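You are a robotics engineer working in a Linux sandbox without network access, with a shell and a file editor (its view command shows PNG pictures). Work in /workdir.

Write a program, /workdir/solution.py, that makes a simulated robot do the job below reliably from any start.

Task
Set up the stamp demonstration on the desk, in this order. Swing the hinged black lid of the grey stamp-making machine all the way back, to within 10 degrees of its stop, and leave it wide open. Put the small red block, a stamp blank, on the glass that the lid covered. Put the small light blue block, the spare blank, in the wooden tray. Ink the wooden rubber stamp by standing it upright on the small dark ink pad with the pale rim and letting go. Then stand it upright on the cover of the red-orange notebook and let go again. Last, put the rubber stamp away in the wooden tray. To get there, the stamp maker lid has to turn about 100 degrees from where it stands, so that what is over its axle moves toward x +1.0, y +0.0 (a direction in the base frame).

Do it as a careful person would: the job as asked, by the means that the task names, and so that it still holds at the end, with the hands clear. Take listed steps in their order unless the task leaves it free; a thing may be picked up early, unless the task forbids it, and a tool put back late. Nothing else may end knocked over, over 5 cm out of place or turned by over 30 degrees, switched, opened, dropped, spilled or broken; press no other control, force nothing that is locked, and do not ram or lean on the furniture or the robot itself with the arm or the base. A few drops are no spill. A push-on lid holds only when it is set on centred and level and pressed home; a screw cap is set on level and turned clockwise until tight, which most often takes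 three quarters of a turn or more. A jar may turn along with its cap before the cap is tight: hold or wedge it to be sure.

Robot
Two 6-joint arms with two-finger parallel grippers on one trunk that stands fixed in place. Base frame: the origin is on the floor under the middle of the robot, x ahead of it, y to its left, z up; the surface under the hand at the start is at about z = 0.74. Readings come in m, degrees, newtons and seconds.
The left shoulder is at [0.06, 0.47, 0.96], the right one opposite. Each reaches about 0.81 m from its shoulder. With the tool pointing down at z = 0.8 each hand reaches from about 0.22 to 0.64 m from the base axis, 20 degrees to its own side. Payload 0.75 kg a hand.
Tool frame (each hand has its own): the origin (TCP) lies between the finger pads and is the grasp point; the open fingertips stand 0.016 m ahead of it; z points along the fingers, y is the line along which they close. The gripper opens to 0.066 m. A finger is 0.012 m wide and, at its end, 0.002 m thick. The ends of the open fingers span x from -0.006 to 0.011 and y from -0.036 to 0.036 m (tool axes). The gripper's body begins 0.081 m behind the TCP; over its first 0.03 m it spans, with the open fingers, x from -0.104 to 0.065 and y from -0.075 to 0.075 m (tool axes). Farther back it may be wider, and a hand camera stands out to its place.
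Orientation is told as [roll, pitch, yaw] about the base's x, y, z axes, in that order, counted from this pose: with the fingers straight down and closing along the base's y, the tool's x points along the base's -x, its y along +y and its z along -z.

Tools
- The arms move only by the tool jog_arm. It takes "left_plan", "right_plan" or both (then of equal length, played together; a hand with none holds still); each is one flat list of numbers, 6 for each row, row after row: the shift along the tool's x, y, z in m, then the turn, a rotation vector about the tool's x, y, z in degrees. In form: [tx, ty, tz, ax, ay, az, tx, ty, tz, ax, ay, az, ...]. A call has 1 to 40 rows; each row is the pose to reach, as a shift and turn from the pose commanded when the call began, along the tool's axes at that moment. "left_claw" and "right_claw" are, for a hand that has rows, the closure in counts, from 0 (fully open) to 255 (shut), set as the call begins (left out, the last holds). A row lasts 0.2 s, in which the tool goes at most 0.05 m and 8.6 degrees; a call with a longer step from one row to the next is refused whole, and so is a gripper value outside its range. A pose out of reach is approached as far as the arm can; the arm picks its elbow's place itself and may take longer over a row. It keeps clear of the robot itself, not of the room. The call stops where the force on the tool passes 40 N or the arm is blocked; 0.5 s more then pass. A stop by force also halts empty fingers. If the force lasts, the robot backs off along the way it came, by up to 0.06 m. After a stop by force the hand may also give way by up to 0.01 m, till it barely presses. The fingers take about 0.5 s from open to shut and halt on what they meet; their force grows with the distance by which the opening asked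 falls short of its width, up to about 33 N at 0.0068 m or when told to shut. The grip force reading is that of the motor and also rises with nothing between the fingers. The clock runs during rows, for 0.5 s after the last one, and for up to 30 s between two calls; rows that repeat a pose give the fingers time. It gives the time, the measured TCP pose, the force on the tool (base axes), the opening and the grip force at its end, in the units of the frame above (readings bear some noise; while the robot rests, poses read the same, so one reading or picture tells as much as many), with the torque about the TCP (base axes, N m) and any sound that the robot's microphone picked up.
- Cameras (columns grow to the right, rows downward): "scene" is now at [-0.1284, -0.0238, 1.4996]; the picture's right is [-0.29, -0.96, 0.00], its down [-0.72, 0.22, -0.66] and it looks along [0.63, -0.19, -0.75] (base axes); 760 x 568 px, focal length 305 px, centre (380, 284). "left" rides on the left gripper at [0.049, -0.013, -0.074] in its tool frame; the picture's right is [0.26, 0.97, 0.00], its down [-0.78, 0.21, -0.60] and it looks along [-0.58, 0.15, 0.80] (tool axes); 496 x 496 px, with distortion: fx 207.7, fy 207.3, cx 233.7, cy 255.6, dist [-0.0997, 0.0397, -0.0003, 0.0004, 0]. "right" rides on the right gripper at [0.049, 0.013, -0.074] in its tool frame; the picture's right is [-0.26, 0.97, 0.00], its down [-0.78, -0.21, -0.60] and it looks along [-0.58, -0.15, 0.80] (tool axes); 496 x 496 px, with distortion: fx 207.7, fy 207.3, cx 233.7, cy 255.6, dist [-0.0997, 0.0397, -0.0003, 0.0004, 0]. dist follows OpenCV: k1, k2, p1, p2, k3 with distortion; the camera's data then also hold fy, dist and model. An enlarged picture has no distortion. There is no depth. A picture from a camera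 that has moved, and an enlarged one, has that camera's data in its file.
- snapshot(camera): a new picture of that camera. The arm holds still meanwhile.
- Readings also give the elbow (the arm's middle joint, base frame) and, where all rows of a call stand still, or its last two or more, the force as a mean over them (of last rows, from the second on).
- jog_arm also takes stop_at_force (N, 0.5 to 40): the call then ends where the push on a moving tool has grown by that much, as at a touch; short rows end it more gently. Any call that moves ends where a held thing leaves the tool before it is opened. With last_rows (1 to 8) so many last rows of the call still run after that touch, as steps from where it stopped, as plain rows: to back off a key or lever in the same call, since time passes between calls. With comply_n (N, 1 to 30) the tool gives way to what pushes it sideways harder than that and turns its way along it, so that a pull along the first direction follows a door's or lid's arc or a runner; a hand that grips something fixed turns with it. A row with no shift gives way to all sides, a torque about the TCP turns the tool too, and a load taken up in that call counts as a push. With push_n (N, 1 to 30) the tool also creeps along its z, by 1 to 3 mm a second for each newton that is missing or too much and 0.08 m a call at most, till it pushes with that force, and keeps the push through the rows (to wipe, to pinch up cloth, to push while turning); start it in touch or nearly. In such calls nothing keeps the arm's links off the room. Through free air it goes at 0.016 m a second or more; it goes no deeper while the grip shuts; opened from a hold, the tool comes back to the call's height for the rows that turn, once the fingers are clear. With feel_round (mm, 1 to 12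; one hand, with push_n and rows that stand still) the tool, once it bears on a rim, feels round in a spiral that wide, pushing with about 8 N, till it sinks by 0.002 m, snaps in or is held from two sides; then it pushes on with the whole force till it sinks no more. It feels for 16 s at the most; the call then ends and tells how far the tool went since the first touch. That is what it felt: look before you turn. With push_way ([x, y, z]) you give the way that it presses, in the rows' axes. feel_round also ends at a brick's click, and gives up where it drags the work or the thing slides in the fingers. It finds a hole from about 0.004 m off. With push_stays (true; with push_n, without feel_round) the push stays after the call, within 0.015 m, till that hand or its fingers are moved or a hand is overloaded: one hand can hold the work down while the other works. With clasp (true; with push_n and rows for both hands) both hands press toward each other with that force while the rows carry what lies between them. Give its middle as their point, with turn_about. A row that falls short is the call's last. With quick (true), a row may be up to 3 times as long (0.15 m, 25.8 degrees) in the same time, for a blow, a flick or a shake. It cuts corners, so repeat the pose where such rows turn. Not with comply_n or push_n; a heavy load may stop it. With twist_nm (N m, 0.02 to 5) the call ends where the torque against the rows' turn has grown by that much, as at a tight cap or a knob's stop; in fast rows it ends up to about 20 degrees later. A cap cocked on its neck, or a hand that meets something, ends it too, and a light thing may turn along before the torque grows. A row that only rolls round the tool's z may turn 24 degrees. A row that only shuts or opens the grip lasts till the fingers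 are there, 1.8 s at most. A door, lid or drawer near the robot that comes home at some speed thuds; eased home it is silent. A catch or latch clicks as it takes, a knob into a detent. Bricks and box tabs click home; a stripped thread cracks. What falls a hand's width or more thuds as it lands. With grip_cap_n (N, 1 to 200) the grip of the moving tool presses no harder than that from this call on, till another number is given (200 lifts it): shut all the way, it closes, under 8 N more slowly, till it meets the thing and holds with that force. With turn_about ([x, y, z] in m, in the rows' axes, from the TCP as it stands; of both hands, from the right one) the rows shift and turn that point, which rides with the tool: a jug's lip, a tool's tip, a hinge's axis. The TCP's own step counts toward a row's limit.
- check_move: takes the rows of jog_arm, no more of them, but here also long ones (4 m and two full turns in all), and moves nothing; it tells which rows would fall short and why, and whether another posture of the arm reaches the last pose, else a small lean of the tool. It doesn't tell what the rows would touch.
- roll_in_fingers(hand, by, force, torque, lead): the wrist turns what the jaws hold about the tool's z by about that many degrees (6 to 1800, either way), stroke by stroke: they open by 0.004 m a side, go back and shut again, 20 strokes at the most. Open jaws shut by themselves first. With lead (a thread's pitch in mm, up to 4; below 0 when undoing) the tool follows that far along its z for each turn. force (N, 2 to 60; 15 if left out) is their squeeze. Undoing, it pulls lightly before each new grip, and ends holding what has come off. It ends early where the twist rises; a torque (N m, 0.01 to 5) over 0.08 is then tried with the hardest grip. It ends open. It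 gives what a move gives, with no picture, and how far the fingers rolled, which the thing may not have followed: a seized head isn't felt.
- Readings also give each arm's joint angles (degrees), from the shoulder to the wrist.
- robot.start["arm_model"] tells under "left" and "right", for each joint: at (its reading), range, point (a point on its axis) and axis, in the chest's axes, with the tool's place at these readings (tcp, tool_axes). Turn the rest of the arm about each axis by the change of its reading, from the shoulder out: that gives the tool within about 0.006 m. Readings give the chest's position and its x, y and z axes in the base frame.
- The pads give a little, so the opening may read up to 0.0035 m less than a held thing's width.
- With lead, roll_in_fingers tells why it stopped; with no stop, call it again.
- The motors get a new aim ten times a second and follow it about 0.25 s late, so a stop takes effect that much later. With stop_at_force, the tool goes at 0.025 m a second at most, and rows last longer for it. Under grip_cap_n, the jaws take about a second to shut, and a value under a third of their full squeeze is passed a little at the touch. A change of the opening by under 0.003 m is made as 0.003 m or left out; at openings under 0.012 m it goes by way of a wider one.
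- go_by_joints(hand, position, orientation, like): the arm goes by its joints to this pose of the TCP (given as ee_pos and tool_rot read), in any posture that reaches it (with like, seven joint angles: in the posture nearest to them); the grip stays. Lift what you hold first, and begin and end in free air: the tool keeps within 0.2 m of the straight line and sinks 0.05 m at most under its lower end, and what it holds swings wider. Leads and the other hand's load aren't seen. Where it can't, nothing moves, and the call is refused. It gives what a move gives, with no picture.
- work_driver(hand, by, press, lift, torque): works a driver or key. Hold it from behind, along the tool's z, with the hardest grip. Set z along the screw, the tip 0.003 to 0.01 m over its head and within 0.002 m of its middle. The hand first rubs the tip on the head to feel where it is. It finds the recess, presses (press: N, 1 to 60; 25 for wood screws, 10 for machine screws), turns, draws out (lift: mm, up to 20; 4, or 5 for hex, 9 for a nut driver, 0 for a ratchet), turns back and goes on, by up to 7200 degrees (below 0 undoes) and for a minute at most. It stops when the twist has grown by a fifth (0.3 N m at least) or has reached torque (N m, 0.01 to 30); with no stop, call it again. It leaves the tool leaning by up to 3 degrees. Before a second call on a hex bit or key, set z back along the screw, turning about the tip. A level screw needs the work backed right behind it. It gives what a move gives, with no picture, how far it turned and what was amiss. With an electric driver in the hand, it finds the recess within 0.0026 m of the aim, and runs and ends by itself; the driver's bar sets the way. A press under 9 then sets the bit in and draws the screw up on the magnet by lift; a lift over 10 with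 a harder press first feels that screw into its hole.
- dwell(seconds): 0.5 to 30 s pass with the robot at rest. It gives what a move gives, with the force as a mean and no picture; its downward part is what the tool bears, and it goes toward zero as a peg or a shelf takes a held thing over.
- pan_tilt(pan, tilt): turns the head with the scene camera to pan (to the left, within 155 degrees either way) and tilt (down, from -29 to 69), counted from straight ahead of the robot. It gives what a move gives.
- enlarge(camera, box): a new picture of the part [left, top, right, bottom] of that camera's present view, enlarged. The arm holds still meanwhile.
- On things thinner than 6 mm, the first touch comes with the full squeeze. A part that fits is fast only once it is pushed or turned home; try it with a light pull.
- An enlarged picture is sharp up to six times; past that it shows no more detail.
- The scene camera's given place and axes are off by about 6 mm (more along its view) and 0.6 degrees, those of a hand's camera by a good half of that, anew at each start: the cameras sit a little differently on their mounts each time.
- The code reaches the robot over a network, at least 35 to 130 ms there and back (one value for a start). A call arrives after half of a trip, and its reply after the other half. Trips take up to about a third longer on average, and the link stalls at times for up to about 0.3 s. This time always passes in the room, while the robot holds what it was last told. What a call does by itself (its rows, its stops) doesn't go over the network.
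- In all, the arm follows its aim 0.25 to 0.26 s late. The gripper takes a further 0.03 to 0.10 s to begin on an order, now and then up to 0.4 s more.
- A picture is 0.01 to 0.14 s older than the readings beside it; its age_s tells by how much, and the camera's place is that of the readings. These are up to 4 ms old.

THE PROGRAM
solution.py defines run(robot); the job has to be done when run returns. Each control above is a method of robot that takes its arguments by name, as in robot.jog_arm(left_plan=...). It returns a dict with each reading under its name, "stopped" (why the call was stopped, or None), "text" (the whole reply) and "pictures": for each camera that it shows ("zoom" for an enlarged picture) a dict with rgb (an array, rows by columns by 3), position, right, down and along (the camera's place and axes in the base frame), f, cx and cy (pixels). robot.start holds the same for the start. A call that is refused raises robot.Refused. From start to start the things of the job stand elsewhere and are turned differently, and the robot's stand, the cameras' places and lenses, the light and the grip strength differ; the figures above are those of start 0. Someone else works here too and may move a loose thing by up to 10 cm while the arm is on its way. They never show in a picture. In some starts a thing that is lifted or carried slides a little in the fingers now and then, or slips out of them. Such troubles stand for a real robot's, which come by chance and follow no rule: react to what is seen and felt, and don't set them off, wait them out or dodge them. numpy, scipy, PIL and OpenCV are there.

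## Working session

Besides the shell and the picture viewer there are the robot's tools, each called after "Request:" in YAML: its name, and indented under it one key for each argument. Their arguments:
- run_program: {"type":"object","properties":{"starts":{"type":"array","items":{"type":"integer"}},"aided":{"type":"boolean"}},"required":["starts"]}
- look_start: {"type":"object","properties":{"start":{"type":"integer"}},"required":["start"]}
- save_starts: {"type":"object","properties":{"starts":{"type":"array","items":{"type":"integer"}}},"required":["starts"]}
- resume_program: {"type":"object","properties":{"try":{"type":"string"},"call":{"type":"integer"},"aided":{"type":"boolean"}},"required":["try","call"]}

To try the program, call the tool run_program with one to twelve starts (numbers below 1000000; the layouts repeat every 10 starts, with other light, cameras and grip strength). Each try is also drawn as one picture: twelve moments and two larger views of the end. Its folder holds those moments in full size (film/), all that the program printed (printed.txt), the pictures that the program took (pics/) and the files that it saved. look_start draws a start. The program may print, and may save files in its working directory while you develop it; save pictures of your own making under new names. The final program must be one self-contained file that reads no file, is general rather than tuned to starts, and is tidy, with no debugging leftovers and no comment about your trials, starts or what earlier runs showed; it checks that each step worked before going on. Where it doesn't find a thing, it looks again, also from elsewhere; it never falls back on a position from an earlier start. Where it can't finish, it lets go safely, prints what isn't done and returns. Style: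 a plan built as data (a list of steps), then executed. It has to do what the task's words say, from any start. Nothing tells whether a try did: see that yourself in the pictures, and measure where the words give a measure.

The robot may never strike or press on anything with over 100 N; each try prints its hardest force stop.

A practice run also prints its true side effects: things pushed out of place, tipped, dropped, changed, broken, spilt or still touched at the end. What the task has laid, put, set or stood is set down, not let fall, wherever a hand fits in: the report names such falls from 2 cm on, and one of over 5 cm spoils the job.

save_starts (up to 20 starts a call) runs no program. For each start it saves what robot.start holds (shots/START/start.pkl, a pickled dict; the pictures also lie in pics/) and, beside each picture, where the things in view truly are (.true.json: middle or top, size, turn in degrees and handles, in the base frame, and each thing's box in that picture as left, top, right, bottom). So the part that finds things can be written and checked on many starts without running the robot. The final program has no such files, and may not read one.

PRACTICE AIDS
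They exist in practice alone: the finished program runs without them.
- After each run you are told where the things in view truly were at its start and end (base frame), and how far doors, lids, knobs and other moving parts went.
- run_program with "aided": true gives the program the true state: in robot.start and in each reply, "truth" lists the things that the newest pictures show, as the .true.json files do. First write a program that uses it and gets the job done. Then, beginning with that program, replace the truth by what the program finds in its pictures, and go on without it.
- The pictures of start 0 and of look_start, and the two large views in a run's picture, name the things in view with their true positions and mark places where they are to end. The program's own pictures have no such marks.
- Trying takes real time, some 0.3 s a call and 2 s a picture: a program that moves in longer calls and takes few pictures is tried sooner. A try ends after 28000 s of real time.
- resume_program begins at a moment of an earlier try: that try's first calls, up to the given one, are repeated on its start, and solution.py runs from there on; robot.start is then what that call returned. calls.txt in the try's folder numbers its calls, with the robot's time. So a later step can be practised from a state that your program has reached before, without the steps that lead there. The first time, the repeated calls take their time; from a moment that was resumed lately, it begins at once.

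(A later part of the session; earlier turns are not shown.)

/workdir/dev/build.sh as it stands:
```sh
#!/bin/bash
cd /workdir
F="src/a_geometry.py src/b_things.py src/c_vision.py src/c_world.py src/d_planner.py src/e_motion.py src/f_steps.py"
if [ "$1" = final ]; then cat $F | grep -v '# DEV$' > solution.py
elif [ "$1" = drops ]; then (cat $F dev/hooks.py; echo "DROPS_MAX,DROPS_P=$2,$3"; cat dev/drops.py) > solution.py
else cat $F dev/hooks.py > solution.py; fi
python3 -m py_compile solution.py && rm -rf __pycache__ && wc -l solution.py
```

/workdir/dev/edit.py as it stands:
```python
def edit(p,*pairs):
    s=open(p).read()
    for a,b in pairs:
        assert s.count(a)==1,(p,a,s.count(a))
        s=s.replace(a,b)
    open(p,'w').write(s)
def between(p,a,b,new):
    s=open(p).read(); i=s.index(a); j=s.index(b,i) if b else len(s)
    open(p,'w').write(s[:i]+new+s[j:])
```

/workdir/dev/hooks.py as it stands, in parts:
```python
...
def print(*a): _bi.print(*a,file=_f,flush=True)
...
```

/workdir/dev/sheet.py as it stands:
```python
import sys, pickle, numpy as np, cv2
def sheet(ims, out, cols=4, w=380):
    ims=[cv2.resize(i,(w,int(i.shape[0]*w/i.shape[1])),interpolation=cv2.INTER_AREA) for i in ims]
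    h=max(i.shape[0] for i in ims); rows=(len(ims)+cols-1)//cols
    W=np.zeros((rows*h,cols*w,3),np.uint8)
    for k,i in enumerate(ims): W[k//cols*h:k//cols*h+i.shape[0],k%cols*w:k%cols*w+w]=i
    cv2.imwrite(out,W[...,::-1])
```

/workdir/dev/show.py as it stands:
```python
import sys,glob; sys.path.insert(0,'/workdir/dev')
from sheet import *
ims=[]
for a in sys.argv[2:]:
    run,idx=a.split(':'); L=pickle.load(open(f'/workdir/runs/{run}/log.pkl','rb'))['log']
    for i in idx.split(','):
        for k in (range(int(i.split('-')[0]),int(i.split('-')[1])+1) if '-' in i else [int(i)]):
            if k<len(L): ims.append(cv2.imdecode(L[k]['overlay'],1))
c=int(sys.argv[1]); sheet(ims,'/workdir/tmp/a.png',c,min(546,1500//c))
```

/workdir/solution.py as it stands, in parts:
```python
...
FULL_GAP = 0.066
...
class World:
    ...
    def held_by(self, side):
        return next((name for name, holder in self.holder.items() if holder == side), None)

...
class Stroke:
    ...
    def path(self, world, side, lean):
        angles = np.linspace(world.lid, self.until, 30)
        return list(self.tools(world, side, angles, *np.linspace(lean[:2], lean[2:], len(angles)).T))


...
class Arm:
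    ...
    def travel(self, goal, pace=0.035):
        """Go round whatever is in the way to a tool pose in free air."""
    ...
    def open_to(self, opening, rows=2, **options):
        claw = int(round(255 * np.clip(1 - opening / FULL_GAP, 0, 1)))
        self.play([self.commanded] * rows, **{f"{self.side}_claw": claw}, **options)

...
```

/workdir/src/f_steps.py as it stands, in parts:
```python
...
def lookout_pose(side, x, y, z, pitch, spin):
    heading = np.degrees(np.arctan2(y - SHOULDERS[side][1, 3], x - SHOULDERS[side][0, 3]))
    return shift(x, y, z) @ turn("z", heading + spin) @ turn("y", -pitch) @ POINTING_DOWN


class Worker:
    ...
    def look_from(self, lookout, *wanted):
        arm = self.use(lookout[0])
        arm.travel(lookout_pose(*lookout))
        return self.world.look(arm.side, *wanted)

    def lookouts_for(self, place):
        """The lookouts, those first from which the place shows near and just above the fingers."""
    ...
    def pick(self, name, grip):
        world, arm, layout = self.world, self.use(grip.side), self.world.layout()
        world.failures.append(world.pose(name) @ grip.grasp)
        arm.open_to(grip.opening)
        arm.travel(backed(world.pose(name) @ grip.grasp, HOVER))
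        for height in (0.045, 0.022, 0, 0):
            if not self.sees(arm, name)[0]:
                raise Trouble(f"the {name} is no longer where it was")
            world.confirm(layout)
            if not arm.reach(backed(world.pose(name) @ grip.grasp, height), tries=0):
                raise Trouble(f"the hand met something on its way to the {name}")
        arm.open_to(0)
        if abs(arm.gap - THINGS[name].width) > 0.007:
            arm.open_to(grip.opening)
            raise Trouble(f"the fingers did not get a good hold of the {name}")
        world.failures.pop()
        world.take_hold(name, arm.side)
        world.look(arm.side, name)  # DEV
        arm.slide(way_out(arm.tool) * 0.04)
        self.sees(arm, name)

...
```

```bash
cd /workdir; python3 dev/show.py 3 018_start435:105-107 018_start436:103-105; cat src/c_vision.py
```

```text
# ----------------------------------------------------------------------------- seeing

# colour: (hue, its leeway, the chroma below which it counts as faint)
HUES = {"red": (25, 6, 12), "orange": (37, 5, 12), "brown": (50, 5, 10), "tan": (58, 6, 10),
        "yellow": (68, 6, 10), "blue": (-132, 14, 5)}
BODY_IN_VIEW = 0.87  # below this part of its height, a hand's picture shows the gripper's body


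class View:
    """A picture without distortion, its colours measured against the picture's own greys."""

    def __init__(self, picture):
        self.read_pose = shift(*picture["position"])
        axes = np.column_stack([picture["right"], picture["down"], picture["along"]])
        self.read_pose[:3, :3] = Rotation.from_matrix(axes).as_matrix()
        self.focal, self.centre = picture["f"], np.array([picture["cx"], picture["cy"]], float)
        rgb = picture["rgb"].astype(np.float32)
        self.valid = np.ones(rgb.shape[:2], np.float32)
        if "dist" in picture:
            self.valid[int(BODY_IN_VIEW * len(rgb)):] = 0
            rgb = self.straighten(rgb, picture)
        self.valid = cv2.erode(self.valid, np.ones((7, 7)), borderValue=0)
        red, green, blue = cv2.split(cv2.GaussianBlur(rgb, (0, 0), 0.7))
        self.light = (red + green + blue) / 3
        self.tint = self.against_grey(red - green + 1j * ((red + green) / 2 - blue))
        self.tones = {}

    def straighten(self, rgb, picture, border=25):
        lens = np.array([[self.focal, 0, picture["cx"]], [0, picture["fy"], picture["cy"]], [0, 0, 1]])
        self.centre = self.centre + border
        plain = np.array([[self.focal, 0, self.centre[0]], [0, self.focal, self.centre[1]], [0, 0, 1]])
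        size = (rgb.shape[1] + 2 * border, rgb.shape[0] + 2 * border)
        maps = cv2.initUndistortRectifyMap(lens, np.array(picture["dist"]), None, plain, size, cv2.CV_32FC1)
        self.valid = cv2.remap(self.valid, *maps, cv2.INTER_NEAREST)
        return cv2.remap(rgb, *maps, cv2.INTER_CUBIC, borderMode=cv2.BORDER_REPLICATE)

    def against_grey(self, tint):
        """Take off the colour cast, which changes with brightness."""
        light, sample = self.light[::4, ::4].ravel() / 255, tint[::4, ::4].ravel()
        grey = np.abs(sample + 3 + 8j) < 30
        for leeway in (15, 9, 6):
            curve = np.polyfit(light[grey], sample[grey], 2)
            grey = np.abs(sample - np.polyval(curve, light)) < leeway
        return tint - np.polyval(curve, np.clip(self.light / 255, *np.percentile(light[grey], (1, 99))))

    def tone(self, colour):
        """An image that is higher inside a patch of that colour than around it."""
        if colour not in self.tones:
            if colour in HUES:
                hue, leeway, faint = HUES[colour]
                tint = self.tint * np.exp(-1j * np.radians(hue))
                off = np.maximum(np.abs(tint.imag) - 1, 0) / np.maximum(tint.real, 1e-3)
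                tone = np.maximum(tint.real, 0) / (1 + np.minimum(off / np.radians(leeway), 99) ** 4)
                if colour == "blue":
                    # Beside warm colours, its shaded sides look merely grey.
                    tone += np.clip(0.3 * tint.real, -2 * faint, 0)
            elif colour == "rimmed":
                # Only what is thin and pale counts.
                ground = cv2.morphologyEx(self.light, cv2.MORPH_OPEN, np.ones((13, 13)))
                tone = -60 * (self.light + 10) / (ground + 10)
            else:
                tone = self.light if colour == "lighter" else -self.light
            self.tones[colour] = tone.astype(np.float32)
        return self.tones[colour]

    def contrast(self, colour, inner, outer):
        """How clearly tones inside and outside make an edge of that colour, from 0 to 1."""
        step, level = inner - outer, np.abs(inner) + np.abs(outer)
        if colour in HUES:
            return np.clip(step / (level + HUES[colour][2]) / 0.55, 0, 1)
        return np.interp(step / (level + 20), (0, 0.04, 0.13, 0.35), (0, 0.3, 0.65, 1))

    def pixels(self, points):
        """Where points of the camera's frame show."""
        return self.centre + self.focal * points[..., :2] / np.maximum(points[..., 2:], 1e-3)

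    def shows(self, pixels):
        return read_at(self.valid, pixels) > 0.5


def read_at(image, pixels):
    spots = np.clip(pixels, -9, 9999).astype(np.float32).reshape(-1, pixels.shape[-2], 2)
    return cv2.remap(image, spots, None, cv2.INTER_LINEAR).reshape(pixels.shape[:-1])


@dataclass
class Screen:
    """What may hide a thing from a camera: boxes, and balls for the arms (base frame)."""
    camera: np.ndarray
    solids: list
    balls: np.ndarray

    def rays(self, points):
        rays = points @ self.camera[:3, :3].T
        return unit(rays), np.linalg.norm(rays, axis=1)

    def behind_arms(self, points):
        """Which of these points of the camera's frame an arm hides."""
        (rays, length), centres = self.rays(points), self.balls[:, :3] - self.camera[:3, 3]
        along = rays @ centres.T
        miss = (centres**2).sum(1) - along**2 - self.balls[:, 3] ** 2
        return ((miss < 0) & (along > 0) & (along < length[:, None] + 0.004)).any(1)

    def behind_things(self, points):
        (rays, length), eye = self.rays(points), self.camera[:3, 3]
        hidden = np.zeros(len(points), bool)
        for solid in self.solids:
            axes = solid.pose[:3, :3]
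            start, way = (eye - solid.pose[:3, 3]) @ axes, rays @ axes + 1e-12
            cuts = (np.array([-1, 1])[:, None, None] * (solid.half - 0.001) - start) / way
            enter, leave = cuts.min(0).max(1), cuts.max(0).min(1)
            hidden |= (enter < leave) & (enter > 0) & (enter < length - 0.003)
        return hidden


def hull_edge(view, pose, hull, count):
    """Points evenly along the outline of a hull, and the outline's outward normals."""
    flat = view.pixels(carry(pose, hull))
    ring = cv2.convexHull(flat.astype(np.float32), returnPoints=False)[:, 0]
    sides = flat[np.roll(ring, -1)] - flat[ring]
    lengths = np.linalg.norm(sides, axis=1) + 1e-9
    normals = sides[:, ::-1] * (1, -1) / lengths[:, None]
    ends = np.cumsum(lengths)
    count = int(np.clip(ends[-1] / 3, 1, count))
    marks = (np.arange(count) + 0.5) * ends[-1] / count
    side = np.searchsorted(ends, marks)
    rest = ((ends[side] - marks) / lengths[side])[:, None]
    points = hull[ring][side] * rest + hull[np.roll(ring, -1)][side] * (1 - rest)
    return points, normals[side], (normals, (normals * flat[ring]).sum(1))


def patch_edges(view, pose, patch, count):
    """The stretches (points, outward normals) that bound a patch in the picture."""
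    from_below = patch.sole is not None and invert(pose)[2, 3] < patch.sole[:, 2].max()
    edges = [hull_edge(view, pose, hull, count) for hull in patch.hulls + [patch.sole] * int(from_below)]
    for own, (spots, outward, _) in enumerate(edges):
        flat = view.pixels(carry(pose, spots))
        beyond = np.array([(flat @ sides.T - levels).max(1) for _, _, (sides, levels) in edges])
        if own < len(patch.hulls):
            keep = (np.delete(beyond, own, 0) > 1.5).all(0)
        else:
            keep, outward = (beyond < -2.5).any(0), -outward
        if keep.any():
            yield spots[keep], outward[keep]


@dataclass
class Outline:
    """The part of a thing's outline that a camera should see; points are in the thing's frame.

    Of the whole outline, framed is the part in the picture and clear of the arms, and share
    the part that no other thing hides either.
    """
    points: np.ndarray
    normals: np.ndarray
    colours: np.ndarray
    share: float
    framed: float

    @classmethod
    def of(cls, view, expected, patches, screen, step=np.zeros(6), count=70):
        """The outline of the patches, a step away from their expected pose in the camera's frame."""
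        pose = expected @ nudge(step)
        points, normals, colours, total, framed = [np.zeros((0, 3))], [np.zeros((0, 2))], [], 1, 0
        for patch in patches:
            seen = carry(pose, patch.hulls[0])
            if seen[:, 2].min() < 0.015:
                total += count
                continue
            if patch.facing is not None and unit(seen.mean(0)) @ pose[:3, :3] @ patch.facing > -0.2:
                continue
            for spots, outward in patch_edges(view, pose, patch, count):
                seen = carry(pose, spots)
                total += len(spots)
                keep = view.shows(view.pixels(seen)) & ~screen.behind_arms(seen)
                framed += keep.sum()
                keep &= ~screen.behind_things(carry(expected, spots))
                points.append(spots[keep])
                normals.append(outward[keep])
                colours += [patch.colour] * keep.sum()
        return cls(np.vstack(points), np.vstack(normals), np.array(colours), len(colours) / total, framed / total)

    def usable(self):
        return len(self.points) >= 14 and self.share >= 0.2

    def best_shift(self, view, pixels, radius):
        """(score, shift in pixels) at which the outline lies best on the picture's edges."""
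        stride = max(1.0, radius / 12)
        steps = np.arange(-12, 13)[np.abs(np.arange(-12, 13)) * stride <= radius + 0.5] * stride
        shifts = np.stack(np.meshgrid(steps, steps), -1).reshape(-1, 1, 2)
        score = np.zeros(len(shifts))
        for colour in set(self.colours):
            own = self.colours == colour
            spots, across = pixels[own] + shifts, self.normals[own] * (1.2 + 0.6 * stride)
            tone = view.tone(colour)
            edge = view.contrast(colour, read_at(tone, spots - across), read_at(tone, spots + across))
            score += (edge * view.shows(spots)).sum(1) / len(pixels)
        best = np.argmax(score * (1 - 0.1 * (shifts[:, 0] ** 2).sum(1) / radius**2))
        return score[best], shifts[best, 0]

    def edges(self, view, pixels, radius):
        """For each point, the nearest good edge along its normal: (pixel, clearness)."""
        marks = np.arange(-2 * int(radius) - 6, 2 * int(radius) + 7) / 2
        spots = pixels[:, None] + marks[:, None] * self.normals[:, None]
        found, clear = np.zeros(len(pixels)), np.zeros(len(pixels))
        for colour in set(self.colours):
            own = self.colours == colour
            tone = read_at(view.tone(colour), spots[own])
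            slope = tone[:, 2:-6] + tone[:, 3:-5] - tone[:, 5:-3] - tone[:, 6:-2]
            before, at, after = slope[:, :-2], slope[:, 1:-1], slope[:, 2:]
            edge = view.contrast(colour, tone[:, :-10], tone[:, 10:]) * (at >= before) * (at >= after)
            edge *= (at > 0.3 * (tone[:, :-10] - tone[:, 10:])) * view.shows(spots[own][:, 5:-5])
            pick = np.arange(own.sum()), (edge * np.exp(-0.7 * (marks[5:-5] / radius) ** 2)).argmax(1)
            bend = np.minimum(before[pick] - 2 * at[pick] + after[pick], -1e-6)
            found[own] = marks[5:-5][pick[1]] + 0.25 * np.clip((before - after)[pick] / bend, -1, 1)
            clear[own] = edge[pick]
        return pixels + found[:, None] * self.normals, clear


def pixel_slopes(view, pose, points):
    """How the pixels of points move with a nudge of the pose: n x 2 x 6."""
    seen = carry(pose, points)
    by_point = np.concatenate([np.tile(np.eye(2), (len(seen), 1, 1)), -seen[:, :2, None] / seen[:, 2:, None]], 2)
    by_point = view.focal / seen[:, 2:, None] * by_point @ pose[:3, :3]
    return np.concatenate([by_point, np.cross(points[:, None], by_point)], 2)


@dataclass
class Fit:
    """A thing's pose in a picture, as a step from the expected one."""
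    step: np.ndarray
    spread: np.ndarray
    support: float
    clearness: float
    share: float
    framed: float
    surprise: float

    @property
    def merit(self):
        return self.support * (0.6 + 0.4 * self.share) - 0.003 * self.surprise


def fit_outline(view, pose, spread, patches, screen, aligned=False):
    """Fit the patches to the picture, from an expected pose (camera frame) and its covariance.

    A pose that is aligned already lies about right on the picture, however uncertain it is.
    """
    outline = Outline.of(view, pose, patches, screen)
    if not outline.usable():
        return None
    slopes = pixel_slopes(view, pose, outline.points)
    doubt = np.sqrt(np.einsum("nij,jk,nik->n", slopes, spread, slopes).mean())
    pixels = view.pixels(carry(pose, outline.points))
    if aligned:
        doubt = min(doubt, 0.13 * np.sqrt(pixels.var(0).sum()))
    _, offset = outline.best_shift(view, pixels, np.clip(2.5 * doubt, 3, 45))
    pixel = max(1.0, 0.0007 * view.focal / np.linalg.norm(pose[:3, 3]))

    # The seventh unknown is how far blur moves all edges outward, in pixels.
    prior = np.diag(np.full(7, 1 / 0.35**2))
    prior[:6, :6] = np.linalg.inv(spread)
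    step = np.zeros(7)
    for radius in np.clip(doubt * np.array([1.0, 0.7, 0.4, 0.2, 0, 0]), 2.5 * pixel, 14 * pixel):
        found, clear = outline.edges(view, pixels + offset, radius)
        weight = (clear > 0.3) * clear * min(1, 16 / len(clear)) / (0.6 * pixel) ** 2
        miss = ((found - pixels - offset) * outline.normals).sum(1)
        for _ in range(3):
            trust = weight / (1 + (miss / (0.45 * radius)) ** 2) ** 2
            now = pose @ nudge(step[:6])
            slopes = np.einsum("ni,nij->nj", outline.normals, pixel_slopes(view, now, outline.points))
            slopes = np.c_[slopes, np.ones(len(slopes))]
            miss = ((found - view.pixels(carry(now, outline.points))) * outline.normals).sum(1) - step[6]
            sureness = prior + slopes.T @ (slopes * trust[:, None])
            change = np.linalg.solve(sureness, slopes.T @ (trust * miss) - prior @ step)
            step, miss = step + change, miss - slopes @ change
        support = np.mean((clear > 0.3) * np.exp(-0.5 * (miss / (1.2 * pixel)) ** 4))
        outline, offset = Outline.of(view, pose, patches, screen, step[:6]), 0
        if not outline.usable():
            return None
        pixels = view.pixels(carry(pose @ nudge(step[:6]), outline.points))
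    return Fit(step[:6], np.linalg.inv(sureness)[:6, :6], support, clear.mean(), outline.share,
               outline.framed, step @ prior @ step)


CELL = 0.002


def level_grid(height, cell):
    """Points in rows and columns all over the desk, at that height."""
    xs, ys = np.meshgrid(np.arange(0.12, 0.88, cell), np.arange(-0.62, 0.5, cell))
    return np.stack([xs, ys, np.full_like(xs, height)], -1)


def peaks(merit, least):
    """The indices of the local peaks, the highest first."""
    tops = (merit > least) & (merit == cv2.dilate(merit, np.ones((9, 9))))
    return tuple(np.argwhere(tops)[np.argsort(-merit[tops])].T)


def blobs(view, screen, colour, size, height):
    """Places on a level plane where the picture has a spot of that colour and size, the best first."""
    places = level_grid(height, 2 * CELL)
    pixels = view.pixels(carry(invert(screen.camera), places))
    tone, shown = read_at(view.tone(colour), pixels), view.shows(pixels).astype(np.float32)
    near, wide = (cv2.GaussianBlur(tone * shown, (0, 0), size * k / CELL)
                  / (cv2.GaussianBlur(shown, (0, 0), size * k / CELL) + 1e-6) for k in (0.15, 0.4))
    return places[peaks((near - wide) / HUES[colour][2] * shown, 0.25)]


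def pale_frames(view, screen, half, height):
    """Poses on a level plane at which a thin pale line frames a plain rectangle, the best first."""
    places = level_grid(height, CELL)
    seen = carry(invert(screen.camera), places)
    pixels, few = view.pixels(seen), seen[::3, ::3].reshape(-1, 3)
    free = ~(screen.behind_arms(few) | screen.behind_things(few)).reshape(seen[::3, ::3].shape[:2])
    shown = view.shows(pixels) * cv2.resize(free.astype(np.float32), seen.shape[1::-1])
    light = np.log(np.maximum(read_at(view.light, pixels), 0) + 10)
    lines = np.minimum(cv2.morphologyEx(light, cv2.MORPH_TOPHAT, np.ones((7, 7))) / 0.25, 1) * shown
    spots = np.stack(np.meshgrid(*[np.arange(-26, 27) * CELL] * 2), -1)
    angles, merits = np.arange(0, 180, 6), []
    for angle in angles:
        outside = (np.abs(spots @ turn("z", angle)[:2, :2]) - half).max(-1)
        rim, inside = (part / part.sum() for part in (np.exp(-(outside / 0.002 - 1) ** 2), outside < -0.004))
        merits.append(cv2.filter2D(lines, -1, rim - inside) / np.maximum(cv2.filter2D(shown, -1, rim), 0.55))
    best = peaks(np.max(merits, 0), 0.12)
    return moved(turn("z", angles[np.argmax(merits, 0)[best]]), places[best])
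```

View /workdir/tmp/a.png

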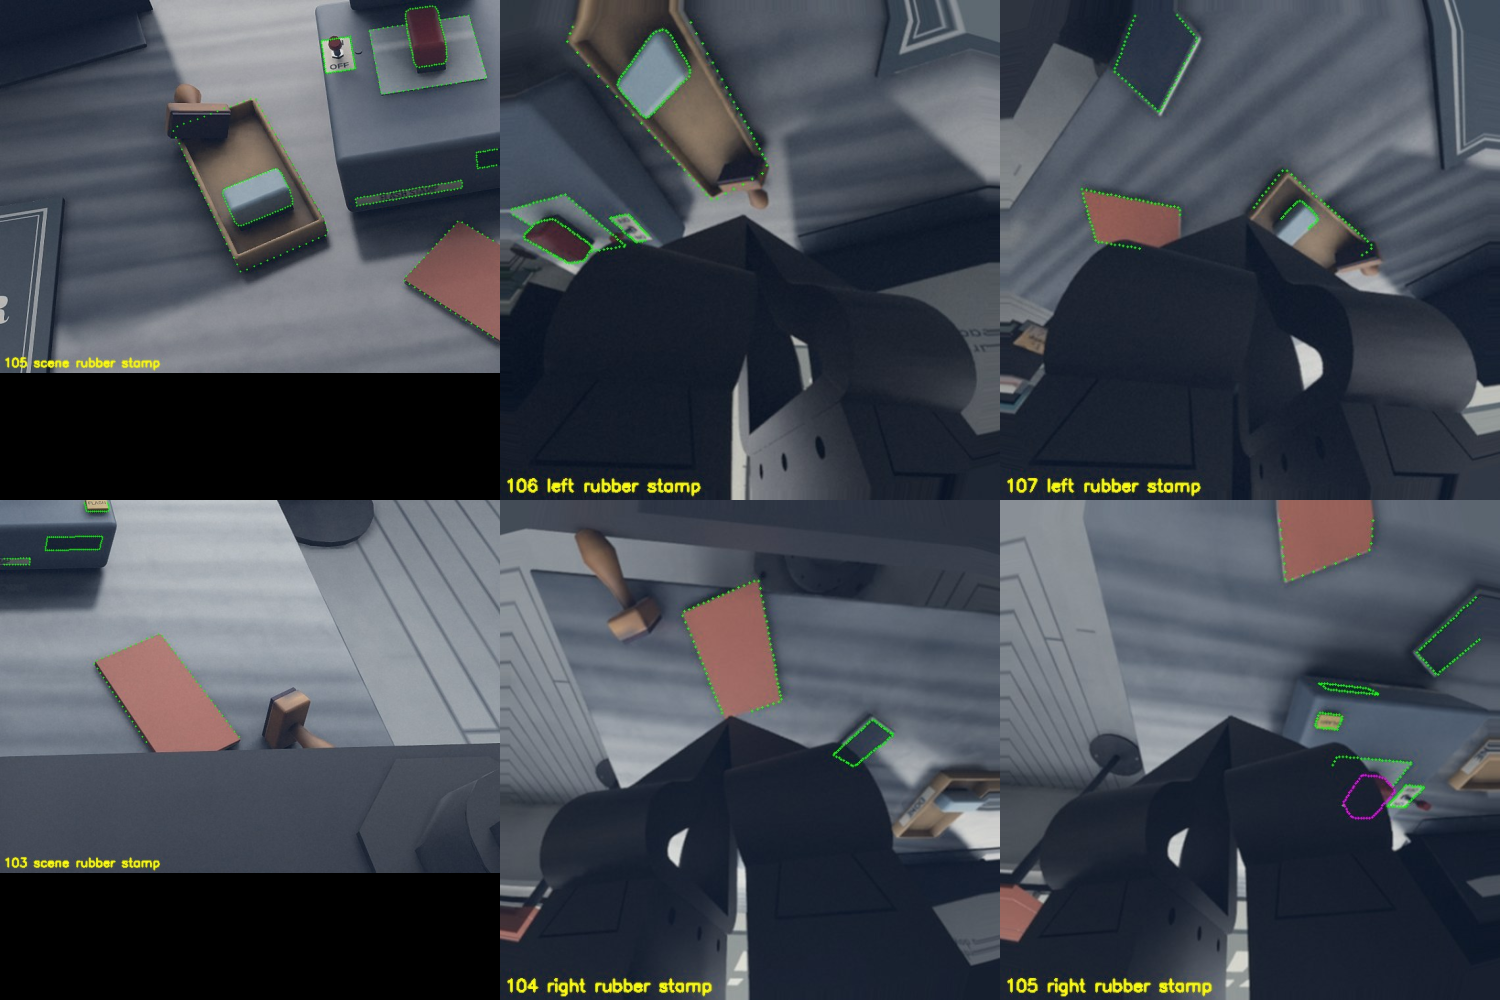

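```bash
cd /workdir; python3 - <<'EOF'
import pickle,numpy as np
np.set_printoptions(linewidth=200,suppress=True,precision=2)
m=pickle.load(open('runs/022_start445/log.pkl','rb'))['moves']
for x in m:
    if 413<x['t']<440: print(x['t'],'rows',x['rows'][0],'->',x['rows'][-1],'q',x['q'],'lead',x['rows'][-1]-x['q'])
EOF
```

```text
414.2 rows [-61.55  58.25  45.54  -3.28  65.33   4.07] -> [-61.55  58.25  45.54  -3.28  65.33   4.07] q [-61.43  58.03  45.36  -2.86  65.46   4.2 ] lead [-0.12  0.22  0.19 -0.43 -0.13 -0.13]
417.0 rows [-61.55  57.46  45.56  -3.28  65.64   4.06] -> [-61.43  50.82  40.85  -3.1   75.75   3.81] q [-61.3   55.06  39.24  -2.9   76.87   4.02] lead [-0.13 -4.24  1.61 -0.2  -1.13 -0.2 ]
423.1 rows [-61.43  50.82  40.85  -3.1   75.75   3.81] -> [-61.43  50.82  40.85  -3.1   75.75   3.81] q [-61.24  55.01  38.69  -2.93  77.17   4.07] lead [-0.2  -4.19  2.16 -0.17 -1.42 -0.26]
424.1 rows [-62.1   50.9   44.27  -1.48  72.58   3.66] -> [-62.1   50.9   44.27  -1.48  72.58   3.66] q [-61.74  54.29  43.58  -1.33  73.1    4.  ] lead [-0.35 -3.39  0.7  -0.14 -0.51 -0.34]
426.3 rows [-62.13  49.79  44.73  -1.49  71.55   3.54] -> [-62.19  48.78  45.62  -1.51  69.5    3.29] q [-61.97  52.03  44.87  -1.14  70.35   3.34] lead [-0.22 -3.25  0.75 -0.37 -0.85 -0.05]
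430.2 rows [-62.19  48.78  45.62  -1.51  69.5    3.29] -> [-62.19  48.78  45.62  -1.51  69.5    3.29] q [-61.98  51.81  45.06  -1.14  70.27   3.33] lead [-0.21 -3.03  0.56 -0.37 -0.78 -0.04]
432.2 rows [-62.67  46.39  46.02   0.19  71.35  -1.54] -> [-66.05  43.39  58.71  11.5   58.62 -35.15] q [-65.66  46.52  58.12  11.42  59.28 -34.77] lead [-0.39 -3.12  0.59  0.07 -0.65 -0.38]
435.1 rows [-66.03  44.04  59.07  11.54  57.79 -35.28] -> [-65.99  45.85  60.12  11.7   55.29 -35.67] q [-65.68  46.5   59.68  11.82  55.8  -35.54] lead [-0.32 -0.65  0.43 -0.12 -0.5  -0.13]
437.8 rows [-65.81  46.94  60.25  11.73  54.3  -35.78] -> [-65.55  48.68  60.24  11.77  52.9  -35.92] q [-65.34  49.11  59.96  11.79  53.33 -35.51] lead [-0.2  -0.44  0.29 -0.02 -0.43 -0.41]
```

```bash
cd /workdir; python3 - <<'EOF'
import sys; sys.path.insert(0,'dev')
from edit import *
edit('src/f_steps.py',
("        for height in (0.045, 0.022, 0, 0):\n","        for height, tries in ((0.045, 1), (0.022, 0), (0, 0), (0, 0)):\n"),
("grip.grasp, height), tries=0):","grip.grasp, height), tries):"),
('''        arm.travel(lookout_pose(*lookout))
''','''        arm.travel(lookout_pose(*lookout))
        if arm.gap < 0.05 and not self.world.held_by(arm.side):
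            arm.open_to(FULL_GAP)
'''))
EOF
dev/build.sh final; grep -n "DEV\|print\|note\|trace\|truth" solution.py | grep -v notebook; awk 'length>120{print FILENAME": "FNR": "length}' solution.py; python3 - <<'EOF'
import ast,re,collections
s=open('/workdir/solution.py').read(); t=ast.parse(s)
names=collections.Counter(re.findall(r'[A-Za-z_]\w*',s))
for n in ast.walk(t):
    if isinstance(n,(ast.FunctionDef,ast.ClassDef)) and names[n.name]<2: print('unused def',n.name)
    if isinstance(n,ast.Name) and isinstance(n.ctx,ast.Store) and names[n.id]<2: print('unused',n.id,n.lineno)
    if isinstance(n,ast.FunctionDef):
        st={x.id for x in ast.walk(n) if isinstance(x,ast.Name) and isinstance(x.ctx,ast.Store)}|{a.arg for a in n.args.args}
        ld={x.id for x in ast.walk(n) if isinstance(x,ast.Name) and isinstance(x.ctx,ast.Load)}
        u=st-ld-{'_','self'}
        if u: print('local',n.name,u)
    if isinstance(n,ast.Attribute) and isinstance(n.ctx,ast.Store) and names[n.attr]<2: print('attr',n.attr)
EOF
```

```text
1833 solution.py
1819:            print(f"{step.title}: {trouble}")
1833:        print("not done:", step.title)
unused def run
local stance {'pose'}
```

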